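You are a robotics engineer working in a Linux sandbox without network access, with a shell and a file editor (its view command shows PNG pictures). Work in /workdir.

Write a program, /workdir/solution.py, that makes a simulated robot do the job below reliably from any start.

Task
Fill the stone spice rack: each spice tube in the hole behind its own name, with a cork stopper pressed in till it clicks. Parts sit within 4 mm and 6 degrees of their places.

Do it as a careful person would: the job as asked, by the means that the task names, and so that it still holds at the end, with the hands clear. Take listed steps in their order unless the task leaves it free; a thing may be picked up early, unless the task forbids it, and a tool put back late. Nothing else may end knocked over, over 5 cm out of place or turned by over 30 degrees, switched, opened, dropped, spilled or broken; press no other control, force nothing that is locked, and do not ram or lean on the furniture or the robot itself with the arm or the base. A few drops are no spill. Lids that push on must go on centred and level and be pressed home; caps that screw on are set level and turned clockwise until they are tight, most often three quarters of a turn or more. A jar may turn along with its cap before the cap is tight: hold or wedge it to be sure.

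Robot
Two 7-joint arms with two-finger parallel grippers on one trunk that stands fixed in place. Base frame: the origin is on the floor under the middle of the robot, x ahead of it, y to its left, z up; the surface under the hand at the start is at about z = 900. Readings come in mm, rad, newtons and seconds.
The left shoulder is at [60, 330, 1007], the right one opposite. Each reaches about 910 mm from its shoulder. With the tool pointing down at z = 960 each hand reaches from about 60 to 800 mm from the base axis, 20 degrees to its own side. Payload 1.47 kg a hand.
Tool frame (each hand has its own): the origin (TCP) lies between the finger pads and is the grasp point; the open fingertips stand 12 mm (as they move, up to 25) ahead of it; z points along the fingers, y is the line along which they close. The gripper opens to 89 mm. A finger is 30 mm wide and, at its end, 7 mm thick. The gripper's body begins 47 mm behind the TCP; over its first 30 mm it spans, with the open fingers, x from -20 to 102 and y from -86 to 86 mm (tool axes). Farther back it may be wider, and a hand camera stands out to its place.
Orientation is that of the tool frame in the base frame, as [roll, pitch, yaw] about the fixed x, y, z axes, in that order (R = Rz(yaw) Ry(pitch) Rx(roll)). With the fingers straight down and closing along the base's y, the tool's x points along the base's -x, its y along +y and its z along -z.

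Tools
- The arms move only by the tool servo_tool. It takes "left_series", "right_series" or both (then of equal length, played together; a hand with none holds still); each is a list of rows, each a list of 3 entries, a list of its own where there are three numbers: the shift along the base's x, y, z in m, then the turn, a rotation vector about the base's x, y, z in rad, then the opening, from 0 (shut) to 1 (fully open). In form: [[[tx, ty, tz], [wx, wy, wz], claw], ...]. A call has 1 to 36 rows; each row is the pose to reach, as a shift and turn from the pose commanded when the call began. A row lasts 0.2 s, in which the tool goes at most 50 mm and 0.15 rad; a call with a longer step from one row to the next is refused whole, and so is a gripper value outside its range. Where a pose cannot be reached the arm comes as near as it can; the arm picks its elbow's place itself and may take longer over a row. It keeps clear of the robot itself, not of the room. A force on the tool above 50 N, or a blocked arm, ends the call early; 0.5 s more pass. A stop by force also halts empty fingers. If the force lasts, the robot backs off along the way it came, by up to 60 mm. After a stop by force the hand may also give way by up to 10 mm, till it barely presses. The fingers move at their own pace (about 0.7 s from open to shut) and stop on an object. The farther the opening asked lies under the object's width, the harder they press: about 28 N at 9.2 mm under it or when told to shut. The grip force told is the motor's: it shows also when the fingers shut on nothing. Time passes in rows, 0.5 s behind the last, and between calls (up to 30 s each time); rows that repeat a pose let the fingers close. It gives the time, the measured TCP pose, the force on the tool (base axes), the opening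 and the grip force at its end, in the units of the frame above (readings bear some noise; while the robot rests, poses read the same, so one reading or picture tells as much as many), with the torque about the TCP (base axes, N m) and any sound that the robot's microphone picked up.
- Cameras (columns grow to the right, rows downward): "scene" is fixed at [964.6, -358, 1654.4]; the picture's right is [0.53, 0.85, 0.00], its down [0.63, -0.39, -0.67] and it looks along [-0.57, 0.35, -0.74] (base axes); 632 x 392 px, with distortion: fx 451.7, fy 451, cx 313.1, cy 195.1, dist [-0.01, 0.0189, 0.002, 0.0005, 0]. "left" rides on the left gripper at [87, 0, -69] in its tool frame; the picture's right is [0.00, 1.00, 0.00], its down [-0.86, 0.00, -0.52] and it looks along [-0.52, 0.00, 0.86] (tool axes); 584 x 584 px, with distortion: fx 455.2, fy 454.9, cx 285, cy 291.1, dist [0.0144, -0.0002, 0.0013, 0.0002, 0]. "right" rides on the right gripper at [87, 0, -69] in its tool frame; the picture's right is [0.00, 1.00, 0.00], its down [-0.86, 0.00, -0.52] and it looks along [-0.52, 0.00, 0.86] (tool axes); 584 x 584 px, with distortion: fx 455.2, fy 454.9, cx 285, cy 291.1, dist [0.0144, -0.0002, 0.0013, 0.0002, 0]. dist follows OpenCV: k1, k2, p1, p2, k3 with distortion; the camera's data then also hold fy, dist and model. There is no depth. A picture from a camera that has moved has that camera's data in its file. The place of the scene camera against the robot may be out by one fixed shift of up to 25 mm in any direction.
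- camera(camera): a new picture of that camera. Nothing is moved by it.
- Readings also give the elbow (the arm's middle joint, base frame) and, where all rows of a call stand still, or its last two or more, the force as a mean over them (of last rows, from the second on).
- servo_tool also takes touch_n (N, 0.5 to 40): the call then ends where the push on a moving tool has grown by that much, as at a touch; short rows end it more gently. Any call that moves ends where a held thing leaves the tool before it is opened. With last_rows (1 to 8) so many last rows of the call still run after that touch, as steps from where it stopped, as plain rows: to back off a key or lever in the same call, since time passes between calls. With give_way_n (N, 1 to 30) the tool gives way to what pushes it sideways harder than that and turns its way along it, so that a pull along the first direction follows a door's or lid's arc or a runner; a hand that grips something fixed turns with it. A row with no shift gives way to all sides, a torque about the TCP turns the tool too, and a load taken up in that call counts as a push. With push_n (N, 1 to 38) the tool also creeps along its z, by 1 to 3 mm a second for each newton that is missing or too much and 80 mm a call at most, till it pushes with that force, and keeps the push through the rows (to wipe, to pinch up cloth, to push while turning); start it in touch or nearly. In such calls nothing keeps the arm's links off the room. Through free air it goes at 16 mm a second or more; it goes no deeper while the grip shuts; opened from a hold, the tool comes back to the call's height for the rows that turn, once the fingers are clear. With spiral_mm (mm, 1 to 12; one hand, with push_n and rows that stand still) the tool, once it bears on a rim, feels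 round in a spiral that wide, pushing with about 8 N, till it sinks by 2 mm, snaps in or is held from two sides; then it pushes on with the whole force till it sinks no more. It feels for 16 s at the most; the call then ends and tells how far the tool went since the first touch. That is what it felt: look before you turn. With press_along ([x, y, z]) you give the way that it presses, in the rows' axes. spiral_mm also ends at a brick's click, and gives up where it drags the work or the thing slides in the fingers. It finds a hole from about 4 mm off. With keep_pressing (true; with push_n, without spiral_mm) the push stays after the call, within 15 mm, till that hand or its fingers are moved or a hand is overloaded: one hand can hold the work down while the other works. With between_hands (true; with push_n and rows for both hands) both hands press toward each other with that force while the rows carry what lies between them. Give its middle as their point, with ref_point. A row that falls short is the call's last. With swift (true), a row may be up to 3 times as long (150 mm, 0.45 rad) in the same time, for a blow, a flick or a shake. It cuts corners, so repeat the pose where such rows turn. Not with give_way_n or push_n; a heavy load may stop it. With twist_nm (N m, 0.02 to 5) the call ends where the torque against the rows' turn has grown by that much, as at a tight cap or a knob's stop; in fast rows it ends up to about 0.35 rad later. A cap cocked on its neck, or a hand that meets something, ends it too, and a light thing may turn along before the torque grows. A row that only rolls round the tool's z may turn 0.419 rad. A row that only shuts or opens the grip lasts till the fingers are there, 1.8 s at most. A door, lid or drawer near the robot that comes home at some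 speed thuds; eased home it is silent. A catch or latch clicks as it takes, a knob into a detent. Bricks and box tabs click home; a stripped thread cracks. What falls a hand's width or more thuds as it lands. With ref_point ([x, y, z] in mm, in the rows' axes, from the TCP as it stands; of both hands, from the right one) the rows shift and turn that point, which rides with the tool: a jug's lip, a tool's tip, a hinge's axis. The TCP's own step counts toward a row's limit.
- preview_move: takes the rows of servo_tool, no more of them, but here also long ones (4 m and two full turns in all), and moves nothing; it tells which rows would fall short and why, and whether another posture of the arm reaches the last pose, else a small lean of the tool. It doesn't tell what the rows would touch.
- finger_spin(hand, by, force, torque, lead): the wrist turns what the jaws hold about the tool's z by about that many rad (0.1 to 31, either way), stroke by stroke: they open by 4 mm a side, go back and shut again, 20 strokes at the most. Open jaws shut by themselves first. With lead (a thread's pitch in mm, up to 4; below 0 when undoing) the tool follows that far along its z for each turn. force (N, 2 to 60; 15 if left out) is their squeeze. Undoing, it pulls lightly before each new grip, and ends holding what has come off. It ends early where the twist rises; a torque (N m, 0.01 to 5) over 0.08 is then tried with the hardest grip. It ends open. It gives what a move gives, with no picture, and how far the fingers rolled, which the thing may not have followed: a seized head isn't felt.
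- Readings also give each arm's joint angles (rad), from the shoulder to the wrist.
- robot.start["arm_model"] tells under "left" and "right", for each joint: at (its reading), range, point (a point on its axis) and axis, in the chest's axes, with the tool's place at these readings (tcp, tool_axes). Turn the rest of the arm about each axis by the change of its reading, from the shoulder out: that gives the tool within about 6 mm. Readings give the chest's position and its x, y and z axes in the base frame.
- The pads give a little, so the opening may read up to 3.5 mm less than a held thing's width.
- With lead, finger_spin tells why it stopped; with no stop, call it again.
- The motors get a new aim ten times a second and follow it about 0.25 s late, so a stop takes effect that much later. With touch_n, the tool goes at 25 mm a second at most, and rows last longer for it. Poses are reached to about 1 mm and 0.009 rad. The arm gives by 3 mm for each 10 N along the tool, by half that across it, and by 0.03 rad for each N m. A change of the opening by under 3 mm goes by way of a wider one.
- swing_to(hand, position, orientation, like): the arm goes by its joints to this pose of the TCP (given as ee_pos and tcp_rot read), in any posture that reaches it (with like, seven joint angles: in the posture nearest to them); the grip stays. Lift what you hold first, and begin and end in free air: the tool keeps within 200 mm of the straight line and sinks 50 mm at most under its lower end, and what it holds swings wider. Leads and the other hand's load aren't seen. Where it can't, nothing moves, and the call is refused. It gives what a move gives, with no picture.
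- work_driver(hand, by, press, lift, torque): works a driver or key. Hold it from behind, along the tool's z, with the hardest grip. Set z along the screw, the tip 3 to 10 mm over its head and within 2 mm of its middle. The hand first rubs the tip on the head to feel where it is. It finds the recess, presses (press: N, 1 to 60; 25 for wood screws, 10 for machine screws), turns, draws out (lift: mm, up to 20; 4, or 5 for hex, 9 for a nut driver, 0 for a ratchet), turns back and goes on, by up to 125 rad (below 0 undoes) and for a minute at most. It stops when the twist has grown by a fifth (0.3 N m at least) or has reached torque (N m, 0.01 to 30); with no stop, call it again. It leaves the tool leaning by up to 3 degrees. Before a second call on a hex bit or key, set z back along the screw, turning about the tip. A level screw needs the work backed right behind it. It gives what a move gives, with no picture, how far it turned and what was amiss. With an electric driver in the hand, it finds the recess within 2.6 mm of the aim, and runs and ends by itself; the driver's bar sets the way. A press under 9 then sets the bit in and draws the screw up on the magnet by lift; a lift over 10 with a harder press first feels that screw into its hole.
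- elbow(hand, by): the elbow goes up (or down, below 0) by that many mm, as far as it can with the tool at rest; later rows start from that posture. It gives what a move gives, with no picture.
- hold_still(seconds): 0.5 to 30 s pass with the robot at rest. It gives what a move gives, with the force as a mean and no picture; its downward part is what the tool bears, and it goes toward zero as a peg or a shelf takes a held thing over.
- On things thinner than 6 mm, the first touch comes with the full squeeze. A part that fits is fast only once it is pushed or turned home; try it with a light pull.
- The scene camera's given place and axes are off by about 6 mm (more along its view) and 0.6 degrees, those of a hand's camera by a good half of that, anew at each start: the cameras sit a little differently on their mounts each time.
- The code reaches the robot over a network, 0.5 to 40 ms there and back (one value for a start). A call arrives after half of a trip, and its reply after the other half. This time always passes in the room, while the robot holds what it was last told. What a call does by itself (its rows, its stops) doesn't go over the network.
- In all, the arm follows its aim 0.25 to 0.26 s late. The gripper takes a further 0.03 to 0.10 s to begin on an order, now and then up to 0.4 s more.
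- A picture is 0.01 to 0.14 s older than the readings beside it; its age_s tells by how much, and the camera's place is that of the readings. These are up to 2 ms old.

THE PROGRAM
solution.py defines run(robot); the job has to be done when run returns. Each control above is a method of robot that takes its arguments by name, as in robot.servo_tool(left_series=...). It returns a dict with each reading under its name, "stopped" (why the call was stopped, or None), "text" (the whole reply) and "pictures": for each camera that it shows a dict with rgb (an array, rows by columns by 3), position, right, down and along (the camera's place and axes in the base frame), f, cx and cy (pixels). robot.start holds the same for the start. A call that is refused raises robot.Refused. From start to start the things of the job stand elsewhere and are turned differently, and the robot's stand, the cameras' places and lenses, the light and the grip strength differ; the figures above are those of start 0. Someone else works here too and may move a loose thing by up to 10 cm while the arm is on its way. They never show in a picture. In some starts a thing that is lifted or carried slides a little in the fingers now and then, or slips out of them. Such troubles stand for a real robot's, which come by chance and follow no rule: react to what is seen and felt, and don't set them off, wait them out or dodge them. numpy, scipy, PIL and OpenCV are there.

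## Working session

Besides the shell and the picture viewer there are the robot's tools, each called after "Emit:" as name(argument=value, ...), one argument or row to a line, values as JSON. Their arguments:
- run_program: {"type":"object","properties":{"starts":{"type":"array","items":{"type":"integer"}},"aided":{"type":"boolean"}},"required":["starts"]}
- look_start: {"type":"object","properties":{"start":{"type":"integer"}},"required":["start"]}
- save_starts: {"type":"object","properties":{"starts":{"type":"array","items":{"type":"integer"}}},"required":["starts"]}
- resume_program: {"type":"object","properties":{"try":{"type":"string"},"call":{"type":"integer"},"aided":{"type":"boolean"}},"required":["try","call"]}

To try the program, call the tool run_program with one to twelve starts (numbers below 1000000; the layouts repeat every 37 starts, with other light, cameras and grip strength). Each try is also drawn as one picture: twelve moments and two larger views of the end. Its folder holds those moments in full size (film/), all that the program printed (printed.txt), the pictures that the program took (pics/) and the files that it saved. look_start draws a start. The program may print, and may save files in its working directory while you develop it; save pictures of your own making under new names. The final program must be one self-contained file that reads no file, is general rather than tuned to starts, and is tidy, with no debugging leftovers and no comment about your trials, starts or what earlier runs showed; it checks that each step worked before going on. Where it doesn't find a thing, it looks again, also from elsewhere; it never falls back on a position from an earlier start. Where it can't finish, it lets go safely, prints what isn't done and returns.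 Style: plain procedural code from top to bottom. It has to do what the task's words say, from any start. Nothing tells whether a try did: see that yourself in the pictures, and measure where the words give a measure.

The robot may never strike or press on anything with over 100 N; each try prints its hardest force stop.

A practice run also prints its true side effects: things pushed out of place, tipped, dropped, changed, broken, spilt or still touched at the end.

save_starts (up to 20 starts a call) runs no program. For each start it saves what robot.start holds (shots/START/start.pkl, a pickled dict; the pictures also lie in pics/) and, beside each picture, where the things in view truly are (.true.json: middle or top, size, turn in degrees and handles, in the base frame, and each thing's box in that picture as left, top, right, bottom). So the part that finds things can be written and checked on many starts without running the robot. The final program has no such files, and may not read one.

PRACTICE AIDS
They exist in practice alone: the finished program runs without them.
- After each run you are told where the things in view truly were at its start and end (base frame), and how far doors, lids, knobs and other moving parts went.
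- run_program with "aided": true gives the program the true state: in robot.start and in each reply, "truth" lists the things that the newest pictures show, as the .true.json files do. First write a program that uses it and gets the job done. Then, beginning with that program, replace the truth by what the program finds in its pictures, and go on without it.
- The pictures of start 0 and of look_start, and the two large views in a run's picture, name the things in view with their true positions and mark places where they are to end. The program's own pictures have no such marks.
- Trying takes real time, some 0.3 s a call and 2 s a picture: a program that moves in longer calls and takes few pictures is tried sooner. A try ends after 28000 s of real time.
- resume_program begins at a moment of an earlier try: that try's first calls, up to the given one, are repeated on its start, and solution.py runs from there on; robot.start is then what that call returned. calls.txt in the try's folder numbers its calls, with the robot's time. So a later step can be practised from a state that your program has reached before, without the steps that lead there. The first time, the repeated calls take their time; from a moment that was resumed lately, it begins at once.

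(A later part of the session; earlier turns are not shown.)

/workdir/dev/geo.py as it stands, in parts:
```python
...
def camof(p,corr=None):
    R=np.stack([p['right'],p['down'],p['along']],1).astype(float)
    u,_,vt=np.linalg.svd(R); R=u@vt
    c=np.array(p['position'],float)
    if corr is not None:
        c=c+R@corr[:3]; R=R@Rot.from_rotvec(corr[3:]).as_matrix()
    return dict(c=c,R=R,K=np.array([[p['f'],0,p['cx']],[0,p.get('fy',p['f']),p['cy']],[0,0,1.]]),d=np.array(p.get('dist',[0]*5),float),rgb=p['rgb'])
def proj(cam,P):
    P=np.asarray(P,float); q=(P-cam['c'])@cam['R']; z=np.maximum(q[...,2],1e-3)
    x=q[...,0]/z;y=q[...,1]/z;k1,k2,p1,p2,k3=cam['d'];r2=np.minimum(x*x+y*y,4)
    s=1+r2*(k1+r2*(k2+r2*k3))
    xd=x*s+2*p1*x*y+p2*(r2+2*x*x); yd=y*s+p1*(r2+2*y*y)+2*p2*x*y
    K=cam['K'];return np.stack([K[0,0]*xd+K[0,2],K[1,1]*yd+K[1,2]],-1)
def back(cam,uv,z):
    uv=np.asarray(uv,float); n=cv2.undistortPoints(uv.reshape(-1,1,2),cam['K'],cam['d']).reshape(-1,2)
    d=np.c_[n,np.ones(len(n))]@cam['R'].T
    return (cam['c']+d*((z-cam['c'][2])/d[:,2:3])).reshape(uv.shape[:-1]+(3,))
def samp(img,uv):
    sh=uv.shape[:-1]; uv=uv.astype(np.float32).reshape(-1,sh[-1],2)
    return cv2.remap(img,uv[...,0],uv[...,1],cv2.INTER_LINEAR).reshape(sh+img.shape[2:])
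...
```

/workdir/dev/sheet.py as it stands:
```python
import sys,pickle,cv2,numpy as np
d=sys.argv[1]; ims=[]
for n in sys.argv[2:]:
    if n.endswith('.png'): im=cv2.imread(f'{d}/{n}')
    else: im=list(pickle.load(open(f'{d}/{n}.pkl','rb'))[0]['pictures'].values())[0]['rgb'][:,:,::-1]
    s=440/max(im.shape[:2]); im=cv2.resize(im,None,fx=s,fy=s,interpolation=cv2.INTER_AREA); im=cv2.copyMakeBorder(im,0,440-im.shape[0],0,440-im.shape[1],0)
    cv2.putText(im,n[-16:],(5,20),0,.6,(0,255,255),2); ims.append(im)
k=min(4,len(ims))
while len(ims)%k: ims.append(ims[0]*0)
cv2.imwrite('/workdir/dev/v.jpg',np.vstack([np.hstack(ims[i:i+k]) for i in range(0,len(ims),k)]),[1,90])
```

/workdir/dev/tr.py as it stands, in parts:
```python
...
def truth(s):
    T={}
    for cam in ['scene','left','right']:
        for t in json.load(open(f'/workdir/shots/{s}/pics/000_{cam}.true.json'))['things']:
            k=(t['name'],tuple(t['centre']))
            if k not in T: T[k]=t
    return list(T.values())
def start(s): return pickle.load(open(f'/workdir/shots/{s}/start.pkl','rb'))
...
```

```bash
cd /workdir; for s in 18 23; do sed -n 1,6p runs/007_start$s/printed.txt | cut -c1-260; python3 -c "
import pickle;d=pickle.load(open('shots/$s/start.pkl','rb'));print(d['right_joint angles'],d['right_tcp_rot'])"; done; grep -n -m3 -B2 leant runs/007_start0/printed.txt | cut -c1-200; grep -l leant runs/007*/printed.txt; grep -n -A1 "584.5" runs/007_start1/printed.txt | cut -c1-300;  python3 - <<'E'
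import pickle,glob
for s in range(37):
    d=pickle.load(open(f'shots/{s}/start.pkl','rb'))
    for h in ['left','right']:
        q=d[h+'_joint angles']
        if abs(q[6]+2.5)>0.4 or abs(d[h+'_tcp_rot'][2])<3.1: print(s,h,q,d[h+'_tcp_rot'],d[h+'_ee_pos'])
for s,n in [(1,'right_c3'),(1,'right_c4'),(0,'right_s0'),(0,'left_t1')]:
    r,st=pickle.load(open(f'runs/007_start{s}/{n}.pkl','rb')); print(s,n,st['left_joint angles'],st['left_elbow'],st['right_joint angles'],st['right_elbow'])
E
python3 dev/sheet.py runs/007_start0 $(cd runs/007_start0; ls film/*.png | sed -n '1p;3p;6p;9p')
```

```text
 r [ 380. -380. 1200.] e [ 0.6  0.  -0.8] [ 1. -4.  1.] F [-0.5, 0.7, -0.4] g 88.8 0.1  
 l [ 380.  330. 1200.] e [-0.8  0.4  2.1] [-2.  0. -2.] F [-0.3, -0.1, 0.7] g 88.7 0.0  
 r [ 380.3 -380.7 1198.9] e [ 0.1 -0.5 -0.8] [-3. -2.  0.] F [-0.6, -0.1, 0.2] g 88.8 0.1  
 r [ 380.4 -381.2 1198.1] e [0.5 0.1 0.3] [  1.   3. 974.] F [-1.0, 0.9, 0.2] g 88.8 0.1  
 l [ 379.2  330.6 1202. ] e [0.5 1.1 0.4] [ 0.  1. -0.] F [0.4, 0.2, -0.2] g 88.7 0.0  
 l [ 379.7  331.7 1202.4] e [ 0.  -0.5 -0.3] [2. 2. 3.] F [-0.2, 0.4, 0.5] g 88.7 0.0  
[-1.114, -0.445, 0.777, 1.663, 0.316, 1.794, 2.826] [3.141, 0.0, -3.141]
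 r [ 380. -380. 1200.] e [-0.4  0.6 -1. ] [-3. -0. -0.] F [1.0, 0.2, -1.0] g 88.5 0.0  
 l [ 380.  330. 1200.] e [1.  3.  1.3] [-2.  2. -1.] F [0.1, -0.2, -0.3] g 88.9 0.1  
 r [ 379.7 -379.5 1199. ] e [ 0.5  0.4 -1.3] [-6. -3. -3.] F [-0.3, -1.0, 0.6] g 88.5 0.0  
 r [ 380.2 -379.1 1197.7] e [0.  0.1 0. ] [  0.   1. 982.] F [-0.8, 0.3, 0.1] g 88.5 0.0  
 l [ 380.6  332.7 1201.5] e [0.2 0.2 0.5] [3. 2. 3.] F [0.1, 0.3, 0.0] g 88.9 0.0  
 l [ 380.8  332.9 1202. ] e [ 0.1 -0.5 -0.3] [ 1. -1.  3.] F [0.1, -0.5, -0.7] g 88.9 0.0  
[-0.644, -0.215, -0.058, 1.709, -0.012, 1.648, 2.438] [-3.141, 0.0, -3.141]
16- l [ 484.3  252.6 1119. ] e [ 0.4 -0.9 -0.2] [-1.  0. -3.] F [0.3, 1.0, 0.1] g 89.0 0.1  
17- l [ 477.1  205.6 1066.3] e [-0.1  0.8  0.6] [-3.  2. -3.] F [-0.4, 0.4, -0.1] g 89.0 0.0  
18: l [ 380.  330. 1200.] e [-1.6 -0.6 -0.4] [ 1. -6. -8.] F [-0.3, 0.7, -0.9] g 89.0 0.0  ['the left forearm leant on something, up to 19 N']
19: r [ 586.6  -38.2 1246.1] e [-1.5 -1.3 -0.7] [ 4. -5.  2.] F [0.2, -0.5, 0.2] g 88.8 0.0  ['the left forearm leant on something, up to 25 N']
20: r [ 487.1  -15.8 1104. ] e [-1.2  0.1 -0.9] [ 2. -3.  1.] F [0.9, 0.3, -0.7] g 88.8 0.2  ['the left forearm leant on something, up to 30 N']
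runs/007_start0/printed.txt
23: r [ 584.5   29.9 1001.2] e [-3.1 -5.5 -0.7] [ 21. -48.  64.] F [0.0, 0.3, -0.2] g 88.7 0.1  
24- r [ 611.4   13.  1069.1] e [-14.9  -8.3 -12. ] [  99. -171.    1.] F [0.2, 0.2, 0.4] g 88.7 0.0  
3 left [-1.098, -0.187, 0.115, 1.604, 0.021, 1.723, 2.161] [3.141, 0.0, 3.141] [289.3, 658.3, 1186.2]
5 left [-0.66, -0.49, -0.103, 1.78, -0.051, 1.85, 2.375] [3.141, 0.0, -3.142] [258.4, 546.8, 1211.9]
7 left [-0.778, -0.548, 0.012, 1.955, 0.007, 1.733, 2.375] [-3.142, 0.0, 3.142] [273.1, 532.1, 1169.9]
15 left [-0.485, -0.543, -0.258, 1.859, -0.136, 1.808, 2.402] [3.142, 0.0, -3.142] [239.7, 562.6, 1192.4]
16 left [-0.827, -0.545, -0.026, 1.946, -0.014, 1.74, 2.29] [-3.141, 0.0, 3.142] [249.6, 554.2, 1172.1]
18 right [-1.114, -0.445, 0.777, 1.663, 0.316, 1.794, 2.826] [3.141, 0.0, -3.141] [433.7, -330.0, 1188.7]
23 right [-0.644, -0.215, -0.058, 1.709, -0.012, 1.648, 2.438] [-3.141, 0.0, -3.141] [362.5, -592.4, 1161.3]
28 left [-0.705, -0.429, -0.08, 1.627, -0.037, 1.943, 2.349] [-3.142, 0.0, 3.142] [256.3, 548.5, 1244.9]
30 left [-0.909, -0.572, 0.171, 1.997, 0.093, 1.712, 2.389] [3.142, 0.0, 3.141] [296.3, 504.3, 1158.9]
1 right_c3 [-0.305, -0.873, 0.147, 2.227, 0.208, 1.292, -0.192] [-119.1, 266.3, 1238.8] [0.74, 1.063, 0.44, 0.442, 2.161, -1.414, -1.902] [251.9, -127.2, 1108.6]
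1 right_c4 [-0.305, -0.873, 0.147, 2.227, 0.208, 1.292, -0.19] [-119.1, 266.3, 1238.8] [0.414, 1.038, 1.361, 0.496, 1.695, -1.503, -2.391] [277.1, -179.4, 1145.5]
0 right_s0 [1.255, -1.131, -0.436, 2.166, -0.813, 1.67, 0.745] [4.0, 570.8, 1176.2] [0.459, 0.089, 0.052, 1.347, -0.009, 1.161, 0.009] [129.6, -291.7, 1293.0]
0 left_t1 [1.18, -0.33, -0.454, 2.218, -0.96, 1.346, 1.836] [63.2, 385.0, 1300.5] [0.291, -0.438, -0.295, 1.756, -0.127, 1.808, -0.749] [-8.3, -366.7, 1294.6]
```

View /workdir/dev/v.jpg

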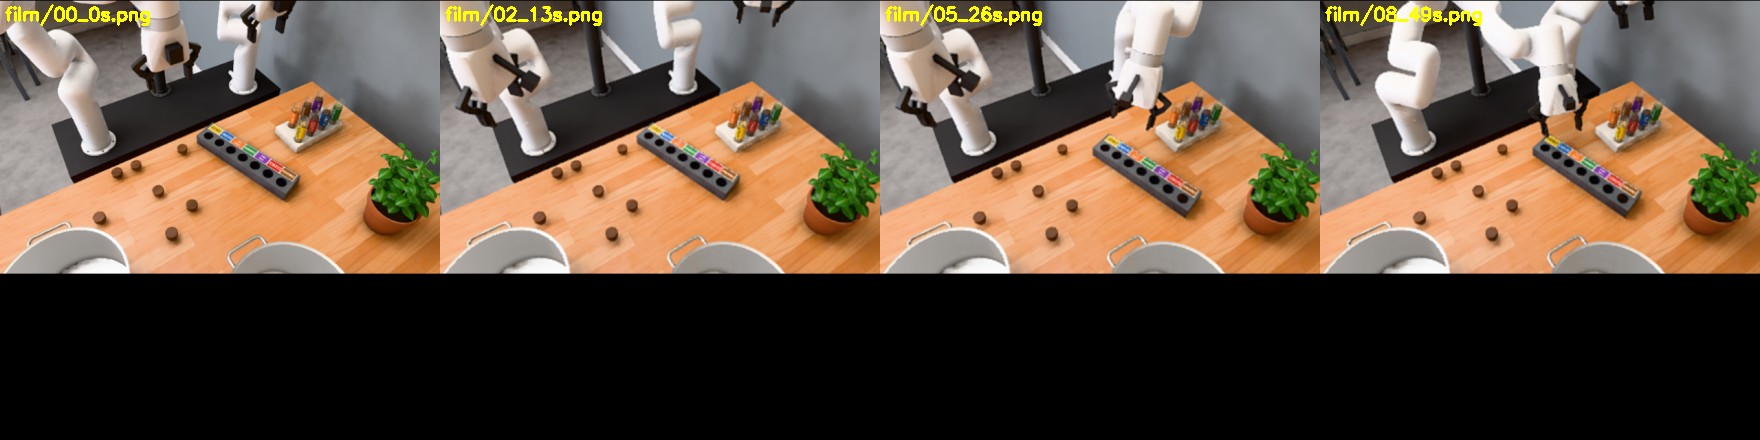

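```bash
cd /workdir; python3 - <<'E'
import pickle,glob,numpy as np
for s,h in [(1,'right'),(0,'left'),(27,'right'),(8,'left')]:
  for n in ['sc']+[h+'_'+k for k in 's0 c0 c1 c2 c3 c4 c5 s1'.split()]:
    r,st=pickle.load(open(f'runs/007_start{s}/{n}.pkl','rb')); print(s,n,st[h+'_joint angles'],np.round(st[h+'_elbow']),np.round(st[h+'_ee_pos']))
E
grep -n -E "stop|short|heard" runs/007_start{1,8,27}/printed.txt | cut -c1-200|head
```

```text
1 sc [0.318, -0.438, -0.314, 1.756, -0.134, 1.808, -0.738] [ -13. -371. 1294.] [ 380. -380. 1200.]
1 right_s0 [0.482, 0.101, 0.03, 1.325, -0.007, 1.173, 0.01] [ 133. -290. 1294.] [ 586.  -38. 1246.]
1 right_c0 [0.492, 0.096, 0.058, 1.745, -0.009, 0.763, 0.003] [ 132. -289. 1293.] [ 592.   -6. 1105.]
1 right_c1 [0.257, 0.344, 0.096, 1.649, 0.642, 0.951, -1.436] [ 201. -288. 1266.] [ 618.  -28. 1001.]
1 right_c2 [0.522, 0.072, 0.188, 2.251, 1.009, -0.161, -0.916] [ 117. -285. 1296.] [ 568.  -20. 1004.]
1 right_c3 [0.74, 1.063, 0.44, 0.442, 2.161, -1.414, -1.902] [ 252. -127. 1109.] [ 581.   24. 1000.]
1 right_c4 [0.414, 1.038, 1.361, 0.496, 1.695, -1.503, -2.391] [ 277. -179. 1146.] [ 596.    5. 1057.]
1 right_c5 [-0.326, 0.88, 1.332, 1.445, 2.239, -0.77, -3.068] [ 295. -354. 1186.] [600. -20. 963.]
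1 right_s1 [-0.065, 0.614, 0.927, 0.461, 2.349, -1.674, -2.826] [ 253. -301. 1230.] [ 564. -272. 1230.]
0 sc [0.148, -0.426, -0.099, 1.766, -0.044, 1.801, -0.691] [ -10.  345. 1298.] [ 379.  331. 1201.]
0 left_s0 [0.314, 0.108, 0.215, 1.323, -0.037, 1.169, 0.028] [ 133.  295. 1292.] [ 588.   37. 1246.]
0 left_c0 [0.353, -0.255, 0.237, 2.121, 0.103, 0.728, -0.075] [  33.  326. 1302.] [ 486.   29. 1104.]
0 left_c1 [0.155, 0.037, 0.719, 2.04, -0.735, 0.946, 1.56] [ 105.  289. 1301.] [ 477.   -6. 1001.]
0 left_c2 [0.403, -0.262, 0.03, 2.642, -0.801, -0.202, 0.684] [  37.  338. 1302.] [ 464.   45. 1004.]
0 left_c3 [2.126, -0.935, -1.438, 2.053, -0.578, 0.873, -0.658] [ 225.  500. 1185.] [ 516.   50. 1001.]
0 left_c4 [2.227, -0.494, -1.419, 1.85, -0.459, 1.049, -0.105] [ 179.  402. 1270.] [ 511.   20. 1070.]
0 left_c5 [1.517, -0.148, -0.822, 2.372, -1.101, 0.435, 1.375] [ 100.  340. 1304.] [476.  16. 963.]
0 left_s1 [1.471, -0.574, -0.799, 1.719, -0.735, 1.388, 0.637] [  86.  462. 1272.] [ 533.  250. 1247.]
27 sc [0.281, -0.438, -0.288, 1.759, -0.126, 1.805, -0.747] [ -12. -362. 1295.] [ 380. -379. 1200.]
27 right_s0 [0.452, 0.099, 0.063, 1.333, -0.012, 1.168, 0.016] [ 131. -293. 1296.] [ 586.  -37. 1244.]
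27 right_c0 [0.433, 0.162, 0.061, 1.663, -0.012, 0.78, 0.007] [ 145. -290. 1286.] [ 626.  -28. 1104.]
27 right_c1 [0.093, 0.414, 0.239, 1.564, 0.553, 0.946, -1.368] [ 224. -302. 1256.] [ 652.  -52. 1002.]
27 right_c2 [0.578, 0.11, 0.031, 2.236, 0.71, -0.147, -0.634] [ 130. -285. 1290.] [ 600.  -41. 1005.]
27 right_c3 [0.864, 0.419, -0.211, 1.553, -0.56, 0.955, 1.372] [ 178. -208. 1250.] [ 621.    7. 1001.]
27 right_c4 [0.571, 0.429, -0.035, 1.286, -0.148, 1.117, 0.496] [ 203. -241. 1254.] [ 647.  -10. 1070.]
27 right_c5 [0.063, 0.272, 0.4, 1.984, 0.644, 0.33, -1.025] [ 182. -303. 1275.] [632. -44. 963.]
27 right_s1 [0.087, -0.241, 0.014, 1.702, -0.056, 1.143, 0.115] [  40. -331. 1304.] [ 563. -290. 1246.]
8 sc [0.068, -0.426, -0.049, 1.784, -0.021, 1.787, -0.719] [ -13.  337. 1296.] [ 381.  332. 1197.]
8 left_s0 [0.246, 0.105, 0.288, 1.325, -0.044, 1.18, 0.03] [ 136.  295. 1291.] [ 586.   38. 1246.]
8 left_c0 [0.36, 0.518, 0.286, 1.173, -0.185, 0.929, 0.087] [ 231.  248. 1236.] [ 681.  -52. 1105.]
8 left_c1 [0.791, 0.775, -0.091, 0.99, -0.522, 1.122, 1.253] [ 235.  162. 1180.] [ 672.  -86. 1002.]
8 left_c2 [0.3, 0.361, 0.208, 1.885, -0.634, 0.005, 0.541] [ 201.  276. 1263.] [ 654.  -41. 1010.]
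8 left_c3 [-0.138, 1.023, 1.091, 0.99, -0.403, 1.101, -0.874] [ 327.  320. 1138.] [ 708.  -29. 1001.]
8 left_c4 [0.098, 0.794, 0.852, 0.899, -0.492, 1.3, -0.23] [ 287.  265. 1189.] [ 671.  -40. 1070.]
8 left_c5 [0.272, 0.576, 0.445, 1.548, -0.991, 0.609, 1.133] [ 243.  254. 1229.] [670. -65. 963.]
8 left_s1 [-0.171, -0.344, 0.295, 1.778, 0.035, 1.155, 0.129] [  10.  308. 1305.] [ 531.  249. 1245.]
```

```bash
cd /workdir; cat > dev/t4.py <<'E'
import sys; sys.path.insert(0,'/workdir/dev')
from geo import *; from tr import *
rows=[]; acc=[]
for s in range(37):
    d=start(s); cam=camof(d['pictures']['scene']); th=truth(s)
    X,Y=np.meshgrid(np.arange(200,1100,4.),np.arange(-700,800,4.),indexing='ij')
    o=samp(cam['rgb'],proj(cam,np.stack([X,Y,X*0+900],-1))).astype(float)
    m=((o[...,0]-o[...,2])>0.25*o[...,0])&(o[...,0]>90)
    m=cv2.morphologyEx(m.astype(np.uint8),cv2.MORPH_OPEN,np.ones((5,5)))
    n,l,st,c=cv2.connectedComponentsWithStats(m);m=l==1+np.argmax(st[1:,4])
    x0=np.median([X[:,0][m[:,j]].min() for j in range(m.shape[1]) if m[:,j].any() and -400<Y[0,j]<200])
    y1=np.median([Y[0][m[i]].max() for i in range(m.shape[0]) if m[i].any() and x0+20<X[i,0]<x0+300])
    r=[t for t in th if 'rack' in t['name']][0]; yw=np.radians(r['yaw']);ex=np.array([np.cos(yw),np.sin(yw)])
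    ends=np.array(r['centre'][:2])+np.outer([-150,150],ex); ck=np.array([t['centre'][:2] for t in th if 'cork' in t['name']]);tb=np.array([t['centre'][:2] for t in th if t['name'].endswith('tube')])
    rows.append((s,x0,y1)); acc.append((ends-[x0,y1],ck-[x0,y1],tb-[x0,y1]))
print([(s,int(x),int(y)) for s,x,y in rows])
for k,n in enumerate(['rack ends','corks','tubes']):
    A=np.vstack([a[k] for a in acc]); print(n,A.min(0).round(),A.max(0).round())
pot=np.array([904,-177])-rows[0][1:]; pl=np.array([851,195])-rows[0][1:]; print(pot,pl)
for k,n in enumerate(['rack ends','corks','tubes']):
    A=np.vstack([a[k] for a in acc]); print(n,'to pot',np.sort(np.linalg.norm(A-pot,axis=1))[:4].round(),'plant',np.sort(np.linalg.norm(A-pl,axis=1))[:4].round())
for s,uv in [(3,(300/.947,250/.947)),(5,(313/.947,250/.947)),(7,(305/.947,200/.947))]:
    cam=camof(start(s)['pictures']['left']); print(s,back(cam,np.array([uv]),0),rows[s])
ims=[]
for s in [2,8,35]:
    cam=camof(start(s)['pictures']['scene']); x0,y1=rows[s][1:]
    X,Y=np.meshgrid(np.arange(0,900,2.),np.arange(-1100,0,2.),indexing='ij')
    o=samp(cam['rgb'],proj(cam,np.stack([X+x0,Y+y1,X*0+1045],-1))).copy()
    for a in acc:
        for k,col in enumerate([(0,0,255),(0,0,0),(0,255,0)]):
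            for p in a[k]: cv2.circle(o,(int((p[1]+1100)/2),int(p[0]/2)),2,col,-1)
    ims.append(o)
cv2.imwrite('dev/v.jpg',np.hstack(ims)[:,:,::-1])
E
python3 dev/t4.py
```

```text
[(0, 320, 468), (1, 396, 508), (2, 416, 444), (3, 424, 564), (4, 292, 364), (5, 356, 524), (6, 364, 408), (7, 384, 428), (8, 436, 388), (9, 312, 516), (10, 400, 356), (11, 364, 480), (12, 364, 212), (13, 420, 384), (14, 348, 500), (15, 464, 500), (16, 484, 552), (17, 380, 504), (18, 312, 552), (19, 340, 372), (20, 412, 572), (21, 420, 384), (22, 420, 396), (23, 456, 464), (24, 416, 416), (25, 376, 364), (26, 324, 572), (27, 416, 384), (28, 424, 448), (29, 360, 412), (30, 360, 456), (31, 308, 412), (32, 372, 432), (33, 448, 336), (34, 348, 328), (35, 472, 320), (36, 348, 480)]
rack ends [  35. -640.] [ 469. -203.]
corks [  38. -891.] [ 382. -339.]
tubes [  54. -378.] [316.  35.]
[ 584. -645.] [ 531. -273.]
rack ends to pot [201. 205. 210. 211.] plant [178. 179. 184. 184.]
corks to pot [230. 232. 237. 254.] plant [226. 269. 289. 329.]
tubes to pot [455. 468. 476. 490.] plant [238. 238. 245. 247.]
3 [[862.94682246 758.64277761   0.        ]] (3, np.float64(424.0), np.float64(564.0))
5 [[846.937856   692.20005001   0.        ]] (5, np.float64(356.0), np.float64(524.0))
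7 [[666.78945361 640.11649231   0.        ]] (7, np.float64(384.0), np.float64(428.0))
```

View /workdir/dev/v.jpg

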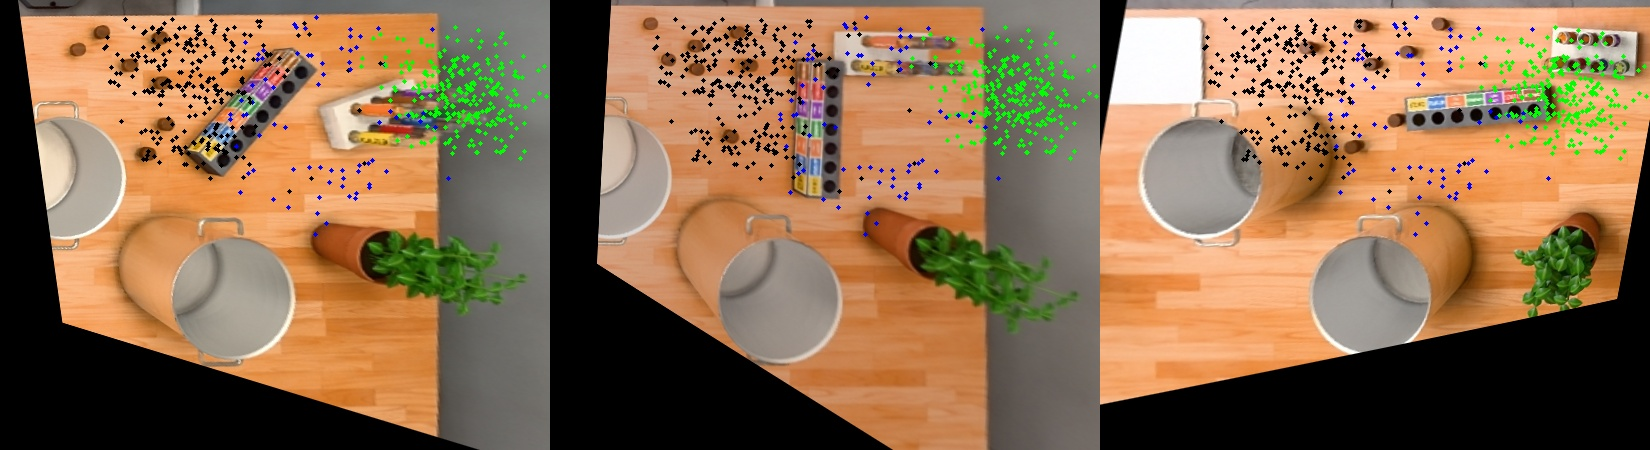

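```bash
cd /workdir; mkdir -p src; cat > src/10_camera.py <<'E'
# ---------------------------------------------------------------- pictures


def flat(angle):
    return np.array([np.cos(angle), np.sin(angle), 0.0])


def at_height(point, z):
    return np.array([point[0], point[1], z], float)


def wrap(angle):
    return (angle + np.pi) % (2 * np.pi) - np.pi


def make_view(picture, mount=np.zeros(6), gap=None):
    """A picture with its camera; mount is the camera's shift and turn from its given place."""
    u, _, vt = np.linalg.svd(np.stack([picture["right"], picture["down"], picture["along"]], 1).astype(float))
    rgb = np.asarray(picture["rgb"], np.float32)
    view = {"given": (np.array(picture["position"], float), u @ vt),
            "K": np.array([[picture["f"], 0, picture["cx"]], [0, picture.get("fy", picture["f"]), picture["cy"]],
                           [0, 0, 1.0]]),
            "dist": np.array(picture.get("dist", np.zeros(5)), float),
            "rgb": rgb, "log": np.log(cv2.GaussianBlur(rgb, (0, 0), 0.7) + 14),
            "free": np.ones(rgb.shape[:2], np.float32)}
    view["free"][[0, 1, -2, -1]] = view["free"][:, [0, 1, -2, -1]] = 0
    view = remount(view, mount)
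    if gap is not None:
        mask_fingers(view, gap)
    return view


def remount(view, mount):
    place, axes = view["given"]
    return {**view, "mount": mount, "at": place + axes @ mount[:3],
            "axes": axes @ Rotation.from_rotvec(mount[3:]).as_matrix()}


def project(view, points):
    q = (np.asarray(points, float) - view["at"]) @ view["axes"]
    depth = np.maximum(q[..., 2], 1e-3)
    x, y = np.clip(q[..., 0] / depth, -1.6, 1.6), np.clip(q[..., 1] / depth, -1.6, 1.6)
    k1, k2, p1, p2, k3 = view["dist"]
    r2 = np.minimum(x * x + y * y, 1.5)
    gain = 1 + r2 * (k1 + r2 * (k2 + r2 * k3))
    u = x * gain + 2 * p1 * x * y + p2 * (r2 + 2 * x * x)
    v = y * gain + p1 * (r2 + 2 * y * y) + 2 * p2 * x * y
    return np.stack([u, v], -1) * np.diag(view["K"])[:2] + view["K"][:2, 2]


def onto_plane(view, pixels, z):
    """Where the rays of these pixels meet the level plane at height z."""
    plain = cv2.undistortPoints(np.asarray(pixels, float).reshape(-1, 1, 2), view["K"], view["dist"]).reshape(-1, 2)
    rays = np.c_[plain, np.ones(len(plain))] @ view["axes"].T
    return view["at"] + rays * ((z - view["at"][2]) / rays[:, 2])[:, None]


def read_pixels(image, pixels):
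    listed = np.zeros((-(-pixels[..., 0].size // 1024) * 1024, 2), np.float32)
    listed[:pixels[..., 0].size] = pixels.reshape(-1, 2)
    values = cv2.remap(image, listed.reshape(-1, 1024, 2), None, cv2.INTER_LINEAR)
    return values.reshape((-1,) + image.shape[2:])[:pixels[..., 0].size].reshape(pixels.shape[:-1] + image.shape[2:])


def sample(view, layer, points):
    return read_pixels(view[layer], project(view, points))


def level_grid(middle, span, step, z):
    ticks = np.arange(-span, span + step / 2, step)
    x, y = np.meshgrid(middle[0] + ticks, middle[1] + ticks, indexing="ij")
    return np.stack([x, y, np.full_like(x, z)], -1)


def blank_out(view, corners, margin=3):
    """Marks the outline of these points as hidden."""
    hull = cv2.convexHull(np.round(project(view, corners)).astype(np.int32))
    cv2.fillConvexPoly(view["free"], hull, 0)
    cv2.polylines(view["free"], [hull], True, 0, 2 * margin)


def mask_fingers(view, gap):
    place, axes = view["given"]
    tool = axes @ CAMERA_AXES.T
    tcp = place - tool @ CAMERA_AT
    for low, high in finger_boxes(gap):
        for side in (1, -1):
            corners = np.array(list(itertools.product(*zip(low, high)))) * [1, side, 1]
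            blank_out(view, tcp + corners @ tool.T, 3 if view["mount"].any() else 24)


def find_edges(view, points, normals, reach, sign=0):
    """Shift along each normal to the strongest edge (sign: +1 grows brighter, 0 any change), and its strength."""
    steps = np.linspace(-reach - 0.5, reach + 0.5, int(8 * reach) + 5)
    pixels = project(view, points[:, None] + steps[:, None] * normals[:, None])
    slope = gaussian_filter1d(read_pixels(view["log"], pixels), 1.0, axis=1, order=1, mode="nearest")
    slope /= np.linalg.norm(pixels[:, -1] - pixels[:, 0], axis=1)[:, None, None] / (len(steps) - 1) + 1e-6
    slope = sign * slope.mean(2) if sign else np.sqrt((slope ** 2).mean(2))
    best = 1 + np.argmax(slope[:, 1:-1] * (1 - 0.4 * (steps[1:-1] / reach) ** 2), 1)
    before, peak, after = (slope[np.arange(len(points)), best + k] for k in (-1, 0, 1))
    fine = np.clip(0.5 * (before - after) / np.minimum(before - 2 * peak + after, -1e-6), -1, 1)
    shift = steps[best] + fine * (steps[1] - steps[0])
    seen = read_pixels(view["free"], pixels).min(1) > 0.99
    return shift, np.where(seen, np.maximum(peak, 1e-3), 0)


def shifted_sum(layer, offsets, step):
    """For each cell, the sum of the layer at these offsets (mm) from it."""
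    cells = np.round(np.asarray(offsets)[:, :2] / step).astype(int)
    pad = np.abs(cells).max() + 1
    wide = cv2.copyMakeBorder(layer, pad, pad, pad, pad, cv2.BORDER_CONSTANT, value=0)
    total = np.zeros_like(layer)
    for i, j in cells + pad:
        total += wide[i:i + layer.shape[0], j:j + layer.shape[1]]
    return total


def tint(rgb):
    """Colour without brightness: a vector whose direction is the hue and whose length the saturation."""
    r, g, b = np.moveaxis(rgb / (rgb.max(-1, keepdims=True) + 8), -1, 0)
    return (r - (g + b) / 2) + 1j * 0.866 * (g - b)


def like_label(rgb, name):
    """0 to 1: how well colours fit the label of this spice."""
    seen, wanted = tint(rgb), tint(np.array(LABELS[name], float))
    hue = np.exp(-(np.angle(seen * np.conj(wanted)) / 0.35) ** 2)
    return (hue * np.clip((np.abs(seen) - 0.12) / 0.15, 0, 1)).astype(np.float32)


def name_colours(colours, names):
    """Gives each colour one of the names; the light's strength and cast are fitted along with it."""
    seen = np.log(np.asarray(colours, float) + 25)
    wanted = np.log(np.array([LABELS[n] for n in names], float) + 25)
    cast = seen.mean(0) - wanted.mean(0)
    miss = seen[:, None] - cast - wanted[None]
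    shade = miss.mean(2, keepdims=True)
    cost = ((miss - shade) ** 2).sum(2) + 0.5 * shade[..., 0] ** 2
    return [names[k] for k in linear_sum_assignment(cost)[1]]


E
cat > src/20_rack.py <<'E'
# ---------------------------------------------------------------- seeing the rack


def on_body(pose, local, z):
    """Base-frame points of a thing that lies flat at pose (x, y, heading)."""
    local = np.asarray(local, float)
    return at_height(pose, z) + local[..., :1] * flat(pose[2]) + local[..., 1:2] * flat(pose[2] + np.pi / 2)


def hole_place(pose, hole, z=RACK_TOP):
    return on_body(pose, HOLES[hole], z)


def rack_outline(empty_holes):
    """Points and normals of the edges on the rack's top that grow brighter along the normal."""
    ring = flat_ring(24)[:, :2]
    points = [HOLES[k] + HOLE_RADIUS * ring for k in empty_holes]
    normals = [ring] * len(points)
    along, across = np.arange(-146, 147, 4.0), np.linspace(-29, -9.5, 7)
    for y, sign in ((STRIP[1], -1), (STRIP[0], 1)):
        points.append(np.c_[along, np.full_like(along, y)])
        normals.append(np.tile([0, sign], (len(along), 1)))
    for x, _ in HOLES:
        for side in (1, -1):
            points.append(np.c_[np.full_like(across, x + side * LABEL_HALF), across])
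            normals.append(np.tile([side, 0], (len(across), 1)))
    kinds = np.concatenate([np.full(len(p), 0 if k < len(empty_holes) else 1 if k < len(empty_holes) + 2 else 2)
                            for k, p in enumerate(points)])
    return np.vstack(points), np.vstack(normals).astype(float), kinds


def flat_ring(count):
    angles = np.arange(count) * 2 * np.pi / count
    return np.c_[np.cos(angles), np.sin(angles), np.zeros(count)]


def search_rack(view, middle, span, names=None):
    """The rack's rough pose, from its grey top and its row of labels."""
    step = 3.0
    grid = level_grid(middle, span + 160, step, RACK_TOP)
    rgb, free = sample(view, "rgb", grid), sample(view, "free", grid)
    colour, bright = tint(rgb), rgb.max(-1)
    wood = np.abs(colour) > 0.2
    if wood.sum() < 50:
        return np.array([middle[0], middle[1], 0.0])
    wood_tint = np.median(colour[wood].real) + 1j * np.median(colour[wood].imag)
    stone = np.clip(3 - 4 * np.abs(colour) / abs(wood_tint), 0, 1) * (bright < 0.85 * np.median(bright[wood]))
    stone = ((stone - 0.3) * free).astype(np.float32)
    unlike_wood = np.clip(np.abs(np.angle(colour * np.conj(wood_tint))) / 0.3 - 0.3, 0, 1)
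    labels = {name: like_label(rgb, name) * unlike_wood * free for name in LABELS}
    layers = [labels[name] for name in names] if names else [np.max(list(labels.values()), 0)] * 7
    layers = [layer.astype(np.float32) for layer in layers]
    top = [(x, y) for x in np.linspace(-152, 152, 15) for y in (0, 33)]
    beside = [(x, 46) for x in np.linspace(-150, 150, 8)] + [(x, y) for x in (-166, 166) for y in (0, 15, 30)]
    label = np.array([(x, y) for x in (-15, 0, 15) for y in (-28, -11)])
    best = (-np.inf, None)
    for heading in np.radians(np.arange(0, 360, 2.5)):
        origin = (0, 0, heading)
        score = shifted_sum(stone, on_body(origin, top, 0), step)
        score -= 0.5 * shifted_sum(stone, on_body(origin, beside, 0), step)
        for (x, _), layer in zip(HOLES, layers):
            score += shifted_sum(layer, on_body(origin, label + [x, 0], 0), step)
        cell = np.unravel_index(np.argmax(score), score.shape)
        if score[cell] > best[0]:
            best = (score[cell], np.array([*grid[cell][:2], heading]))
    return best[1]


def rack_misses(view, pose, marks):
    """How far (mm) each marked edge pixel lies from its place on the rack."""
    pixels, local, normals, _ = marks
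    return ((onto_plane(view, pixels, RACK_TOP) - on_body(pose, local, RACK_TOP))
            * on_body((0, 0, pose[2]), normals, 0)).sum(1)


def fit_rack(view, pose, empty_holes):
    """Refines the pose on the edges of holes and labels: pose, edge marks, share of the edges in view that fit."""
    local, normals, kinds = rack_outline(empty_holes)
    pose = np.array(pose, float)
    for reach in (6.0, 3.0, 1.5, 1.2):
        points, towards = on_body(pose, local, RACK_TOP), on_body((0, 0, pose[2]), normals, 0)
        shift, strength = find_edges(view, points, towards, reach, 1)
        good = strength > 0.03
        if good.sum() < 40:
            return pose, None, 0.0
        marks = (project(view, points + shift[:, None] * towards)[good], local[good], normals[good], kinds[good])
        fit = least_squares(lambda v: np.r_[rack_misses(view, v[:3], marks) - v[3:][marks[3]], 0.5 * v[3:]],
                            np.r_[pose, 0, 0, 0], loss="cauchy", f_scale=reach / 4, x_scale=[1, 1, 0.01, 1, 1, 1])
        pose = fit.x[:3]
    close = np.abs(fit.fun[:-3]) < 0.6
    lengthwise = (np.abs(marks[2][close, 0]) > 0.7).sum()
    return pose, tuple(m[close] for m in marks), close.sum() / (strength > 0).sum() * (lengthwise >= 12)


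def label_colours(view, pose):
    """The colour of each label on the rack; None where it is hidden."""
    patch = np.array([(x, y) for x in np.linspace(-16, 16, 9) for y in (-29.5, -28, -10.5, -9)])
    colours = []
    for x, _ in HOLES:
        points = on_body(pose, patch + [x, 0], RACK_TOP)
        seen = sample(view, "free", points) > 0.99
        colours.append(np.median(sample(view, "rgb", points)[seen], 0) if seen.sum() > 10 else None)
    return colours


def solve_mount(sightings, pose):
    """The camera's error on its mount and the rack's pose that agree with all sightings, and the misfit in mm."""
    def misses(v):
        parts = [(rack_misses(remount(view, v[:6]), v[6:9], marks) - v[9 + 3 * k:12 + 3 * k][marks[3]])
                 * 250 / (view["at"][2] - RACK_TOP) for k, (view, marks) in enumerate(sightings)]
        return np.concatenate(parts + [v[:3] * 0.05, v[3:6] * 30, v[9:] * 0.5])

    extra = 3 * len(sightings)
    start = np.r_[np.zeros(6), pose, np.zeros(extra)]
    scale = np.r_[1, 1, 1, 0.003, 0.003, 0.003, 1, 1, 0.005, np.ones(extra)]
    fit = least_squares(misses, start, x_scale=scale)
    fit = least_squares(misses, fit.x, x_scale=scale, loss="soft_l1", f_scale=0.2)
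    return fit.x[:6], fit.x[6:9], float(np.sqrt(np.mean(fit.fun[:-6 - extra] ** 2)))


E
cat > src/00_head.py <<'E'
"""Fills the stone spice rack: each tube into the hole behind its name, then a cork pressed into each tube.

Lengths are in mm, angles in rad, places in the robot's base frame. The hands work leaning away from
the robot with their cameras on top: that gives them more reach, and the cameras look straight down.
"""
import itertools

import cv2
import numpy as np
from scipy.ndimage import gaussian_filter1d
from scipy.optimize import least_squares, linear_sum_assignment
from scipy.spatial.transform import Rotation

UP = np.array([0.0, 0.0, 1.0])
TABLE = 900.0

# The parts, each in its own frame.
LABELS = {"cinnamon": (150, 90, 35), "cloves": (220, 40, 35), "star anise": (125, 60, 160),
          "cardamom": (55, 140, 75), "orange peel": (245, 125, 45), "allspice": (50, 110, 190),
          "ginger": (245, 205, 70)}
RACK_HALF = np.array([157.5, 37.5])
RACK_TOP = TABLE + 38
HOLES = np.array([(43.0 * k, 16.5) for k in range(-3, 4)])
HOLE_RADIUS = 14.5
STRIP = (-33.5, -4.5)
LABEL_HALF = 20.0

# The robot.
CAMERA_AT = np.array([87.0, 0.0, -69.0])
CAMERA_AXES = np.array([[0, -0.8556, -0.5176], [1, 0, 0], [0, -0.5176, 0.8556]])


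def finger_boxes(gap):
    """One finger with its links as boxes in the tool frame."""
    inner, tip = gap / 2, np.sqrt(55.0 ** 2 - (gap / 2 - 9) ** 2) - 29.9
    return [((-15, inner, tip - 8), (15, inner + 7, tip)),
            ((-16, inner, tip - 48), (16, inner + 13.5, tip - 8)),
            ((-19, inner, tip - 62), (19, inner + 32, tip - 42)),
            ((-12, inner + 10, tip - 85), (12, 60 + 0.6 * inner, tip - 55))]


E
cat > dev/lib.py <<'E'
import glob,pickle,json,time
for f in sorted(glob.glob('/workdir/src/*.py')): exec(compile(open(f).read(),f,'exec'))
np.set_printoptions(suppress=True,precision=2,linewidth=200)
def ld(run,n,mount=np.zeros(6)):
    r,st=pickle.load(open(f'/workdir/runs/{run}/{n}.pkl','rb')); cam=list(r['pictures'])[0]
    v=make_view(r['pictures'][cam],mount,st.get(cam+'_finger_gap')); v['truth']=r.get('truth',[]); v['st']=st; return v
def tru(v,name): return [t for t in v['truth'] if name in t['name']]
E
cat > dev/t5.py <<'E'
exec(open('/workdir/dev/lib.py').read())
ALL=[];M={}
for s in [1,8,18,23,27,0]:
  for h in ['left','right']:
    if h=='right' and s in (18,23): continue
    S=[];last=None
    for n in 's0 c0 c1 c2 c3 c4 c5'.split():
        v=ld(f'007_start{s}',f'{h}_{n}'); t=tru(v,'rack')[0]; tp=np.r_[t['centre'][:2],np.radians(t['yaw'])]
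        t0=time.time();p=search_rack(v,onto_plane(v,[[290,290]],938)[0],150);t0=time.time()-t0
        p2,m,q=fit_rack(v,p,range(7))
        e=lambda p:np.r_[(p-tp)[:2],np.degrees(wrap(p[2]-tp[2]))]
        if np.abs(e(p2)).max()>9 or q<0.7: print('  ',s,h,n,e(p),e(p2),round(q,2),round(t0,1))
        if last is not None and np.abs(tp-last).max()>0.1: S=[];print('   moved at',n)
        last=tp
        if n=='s0':
            c=label_colours(v,p2)
            if all(k is not None for k in c): print('  ',[k[:4] for k in name_colours(c,list(LABELS))])
        p2,m,q=fit_rack(v,tp,range(7))
        if q>0.5: S.append((v,m))
    mount,pose,rms=solve_mount(S,tp); M[s,h]=mount
    print(s,h,len(S),mount[:3],np.degrees(mount[3:]),e(pose),round(rms,3)); ALL.append((S,mount,pose))
pickle.dump(M,open('/workdir/dev/mounts.pkl','wb'))
R=[]
for S,mount,pose in ALL:
    for v,m in S: R.append(np.c_[rack_misses(remount(v,mount),pose,m),m[1],m[2],m[3]])
R=np.vstack(R)
for k in range(7):
    a=R[(R[:,5]==0)&(np.abs(R[:,1]-HOLES[k,0])<16)]; print('hole',k,np.linalg.lstsq(np.c_[a[:,3:5],np.ones(len(a))],a[:,0],rcond=None)[0],[round(np.median(R[(R[:,5]==2)&(np.abs(R[:,1]-HOLES[k,0]-sg*LABEL_HALF)<.1),0]),2) for sg in (1,-1)])
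for y in STRIP: print(y,np.median(R[(R[:,5]==1)&(R[:,2]==y),0]))
E
python3 dev/t5.py
```

```text
   ['cinn', 'clov', 'star', 'card', 'oran', 'alls', 'ging']
   1 left c1 [-30.47 -15.31   0.5 ] [-30.11 -16.68   0.4 ] 0.46 0.7
   1 left c2 [13.46 11.33  0.5 ] [14.48 11.46  0.39] 0.46 0.7
   1 left c3 [17.97 10.17  0.5 ] [17.58 10.75  0.4 ] 0.46 0.8
   1 left c4 [-9.29 -5.47  0.5 ] [-11.35  -5.47   0.38] 0.45 0.7
   1 left c5 [23.33 18.32  0.5 ] [22.97 17.2   0.38] 0.41 0.7
1 left 7 [ 1.86 -2.43 -0.39] [-0.05  0.36  0.4 ] [ 1.44 -0.77 -0.02] 0.301
   ['cinn', 'clov', 'star', 'card', 'oran', 'alls', 'ging']
   1 right c1 [38.   26.42  0.5 ] [36.92 26.27  0.45] 0.74 0.7
   1 right c2 [42.14 23.57  0.5 ] [40.7  24.    0.39] 0.68 0.5
   1 right c3 [44.1  22.61  0.5 ] [41.34 21.    0.48] 0.76 0.5
   1 right c4 [18.92  9.68  0.5 ] [17.91  8.58  0.45] 0.41 0.6
   1 right c5 [-8.42 -2.21  0.5 ] [-9.22 -5.32  0.49] 0.44 0.7
1 right 7 [-0.54  4.49 -0.04] [0.03 0.28 0.08] [ 0.46 -1.24  0.36] 0.469
   ['cinn', 'clov', 'star', 'card', 'oran', 'alls', 'ging']
   8 left c1 [11.37  0.58 -0.5 ] [12.81  0.64  0.18] 0.45 0.8
   8 left c2 [-3.08  2.13 -0.5 ] [-0.52  2.53  0.26] 0.66 0.8
   8 left c3 [-9.22  1.97 -0.5 ] [-11.1    1.45   0.21] 0.48 0.6
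   8 left c4 [-9.82  4.17 -0.5 ] [-11.21   4.38   0.24] 0.44 0.9
   8 left c5 [-52.87   4.28  -0.5 ] [-44.65   2.94   0.2 ] 0.73 0.7
8 left 7 [ 2.72 -1.91 -0.51] [0.07 0.19 0.36] [ 0.09 -1.6  -0.17] 0.665
   ['cinn', 'clov', 'star', 'card', 'oran', 'alls', 'ging']
   8 right c1 [51.76 -5.75 -0.5 ] [42.33 -6.88 -0.24] 0.68 0.7
   8 right c2 [-0.39 -3.09 -0.5 ] [-2.76 -2.72 -0.18] 0.62 0.6
   8 right c3 [-14.03   0.77  -0.5 ] [-16.36   0.15  -0.2 ] 0.42 0.6
   8 right c5 [ 9.39 -4.5   2.  ] [12.31 -4.68 -0.27] 0.43 0.8
8 right 7 [-0.34 -3.68 -0.33] [-0.19  0.11 -0.13] [ 0.39 -2.   -0.08] 0.408
   ['cinn', 'clov', 'star', 'card', 'oran', 'alls', 'ging']
   18 left c1 [21.05 21.19 -1.5 ] [20.01 21.35  0.26] 0.45 0.7
   18 left c3 [-29.36 -27.57   1.  ] [-30.46 -28.93   0.29] 0.7 0.6
   18 left c4 [-10.39  -8.67   1.  ] [-11.95 -10.     0.24] 0.44 0.6
   18 left c5 [21.85 23.42 -1.5 ] [20.64 21.4   0.27] 0.44 0.7
18 left 7 [ 0.63  0.5  -1.15] [ 0.22 -0.01 -0.78] [-0.47  0.64  1.04] 0.258
   ['cinn', 'clov', 'star', 'card', 'oran', 'alls', 'ging']
   23 left c1 [12.46 26.61 -0.5 ] [13.07 25.81  0.55] 0.46 0.9
   23 left c2 [12.15 26.2  -0.5 ] [11.31 27.17  0.56] 0.39 0.7
   23 left c3 [-10.16 -10.14   2.  ] [-10.67 -12.55   0.57] 0.48 0.8
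   23 left c5 [24.32 44.14 -0.5 ] [20.05 42.47  0.54] 0.0 0.7
23 left 7 [-3.44 -0.31  0.58] [0.17 0.25 0.12] [-1.31  0.57  0.42] 0.389
   27 left s0 [-2.92 -0.43  0.5 ] [-1.07 -0.01  0.03] 0.62 0.6
   ['cinn', 'clov', 'star', 'card', 'oran', 'alls', 'ging']
   27 left c0 [ 0.02 -0.27  0.5 ] [-0.56 -0.09  0.02] 0.56 0.7
   27 left c1 [-3.01 -1.86  0.5 ] [-1.31 -1.66  0.03] 0.56 0.5
   27 left c2 [15.11  1.32  0.5 ] [16.27 -1.34  0.08] 0.44 0.6
   27 left c3 [-0.54 -0.96  0.5 ] [-0.03 -0.43  0.03] 0.58 0.7
   27 left c4 [14.06  0.43  0.5 ] [13.29 -0.8  -0.02] 0.43 0.7
   27 left c5 [14.2  -0.86  2.  ] [15.99  0.53  0.43] 0.5 0.7
   moved at c5
27 left 1 [0.   0.09 0.59] [ 0.05  0.15 -0.02] [0.66 0.46 0.43] 0.231
   ['cinn', 'clov', 'star', 'card', 'oran', 'alls', 'ging']
   27 right c0 [ 6.33 -3.45  2.  ] [ 6.82 -4.03  0.6 ] 0.46 0.5
   27 right c1 [-10.77  -4.09   2.  ] [-6.19 -5.98  0.57] 0.47 0.8
   27 right c2 [27.26 -4.83  2.  ] [24.82 -5.32  0.54] 0.44 0.7
   27 right c4 [-24.36  -2.61   2.  ] [-23.3   -1.68   0.58] 0.44 0.8
   27 right c5 [-29.52  -4.65  -0.5 ] [-29.93  -4.17   0.57] 0.47 0.7
27 right 7 [ 0.39 -3.32 -0.49] [ 0.2  -0.06  1.47] [ 0.75 -2.66 -0.87] 0.297
   ['cinn', 'clov', 'star', 'card', 'oran', 'alls', 'ging']
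   0 left c0 [ 3.59 -0.78 -0.5 ] [ 0.78 -1.53  0.19] 0.67 0.5
   0 left c1 [-88.3  -30.56   2.  ] [-89.84 -28.2   -0.4 ] 0.62 0.5
   moved at c1
   0 left c2 [-25.02  -9.41  -0.5 ] [-23.04 -10.13  -0.4 ] 0.42 0.7
   moved at c2
   0 left c3 [-14.28  -8.21  -0.5 ] [-13.03  -4.71  -0.31] 0.41 0.8
   0 left c4 [-26.89 -10.96  -0.5 ] [-24.01  -9.74  -0.41] 0.43 0.7
   0 left c5 [-23.04  -6.97  -0.5 ] [-19.46  -7.68  -0.35] 0.5 0.7
0 left 4 [-2.86  2.25  0.18] [-0.36  0.15  1.62] [ 0.31  0.32 -2.01] 0.459
   ['cinn', 'clov', 'star', 'card', 'oran', 'alls', 'ging']
   0 right c0 [-6.12 -1.06 -0.5 ] [-4.84 -0.73 -0.32] 0.7 0.7
   0 right c1 [-17.1   -7.73  -0.5 ] [-17.41  -7.73  -0.33] 0.44 0.6
   0 right c2 [-3.4  -0.84 -0.5 ] [-5.1  -0.88 -0.34] 0.6 0.7
   0 right c3 [-46.87  -9.97  -0.5 ] [-45.35  -9.83  -0.28] 0.55 0.8
   0 right c5 [-72.65 -22.51  -0.5 ] [-70.93 -24.12  -0.41] 0.41 0.5
0 right 6 [ 1.18 -3.44 -0.87] [ 0.19 -0.08 -0.2 ] [-0.65  1.61 -0.1 ] 0.26
hole 0 [-0.03 -0.62 -0.38] [np.float64(-0.29), np.float64(-0.08)]
hole 1 [ 0.01 -0.67 -0.32] [np.float64(-0.12), np.float64(-0.15)]
hole 2 [-0.03 -0.68 -0.27] [np.float64(-0.02), np.float64(-0.05)]
hole 3 [-0.07 -0.68 -0.27] [np.float64(-0.11), np.float64(-0.08)]
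hole 4 [-0.06 -0.68 -0.25] [np.float64(0.07), np.float64(-0.05)]
hole 5 [-0.02 -0.65 -0.31] [np.float64(-0.07), np.float64(-0.13)]
hole 6 [-0.05 -0.57 -0.4 ] [np.float64(-0.3), np.float64(-0.06)]
-33.5 0.30076693125810305
-4.5 0.12915108143090487
```

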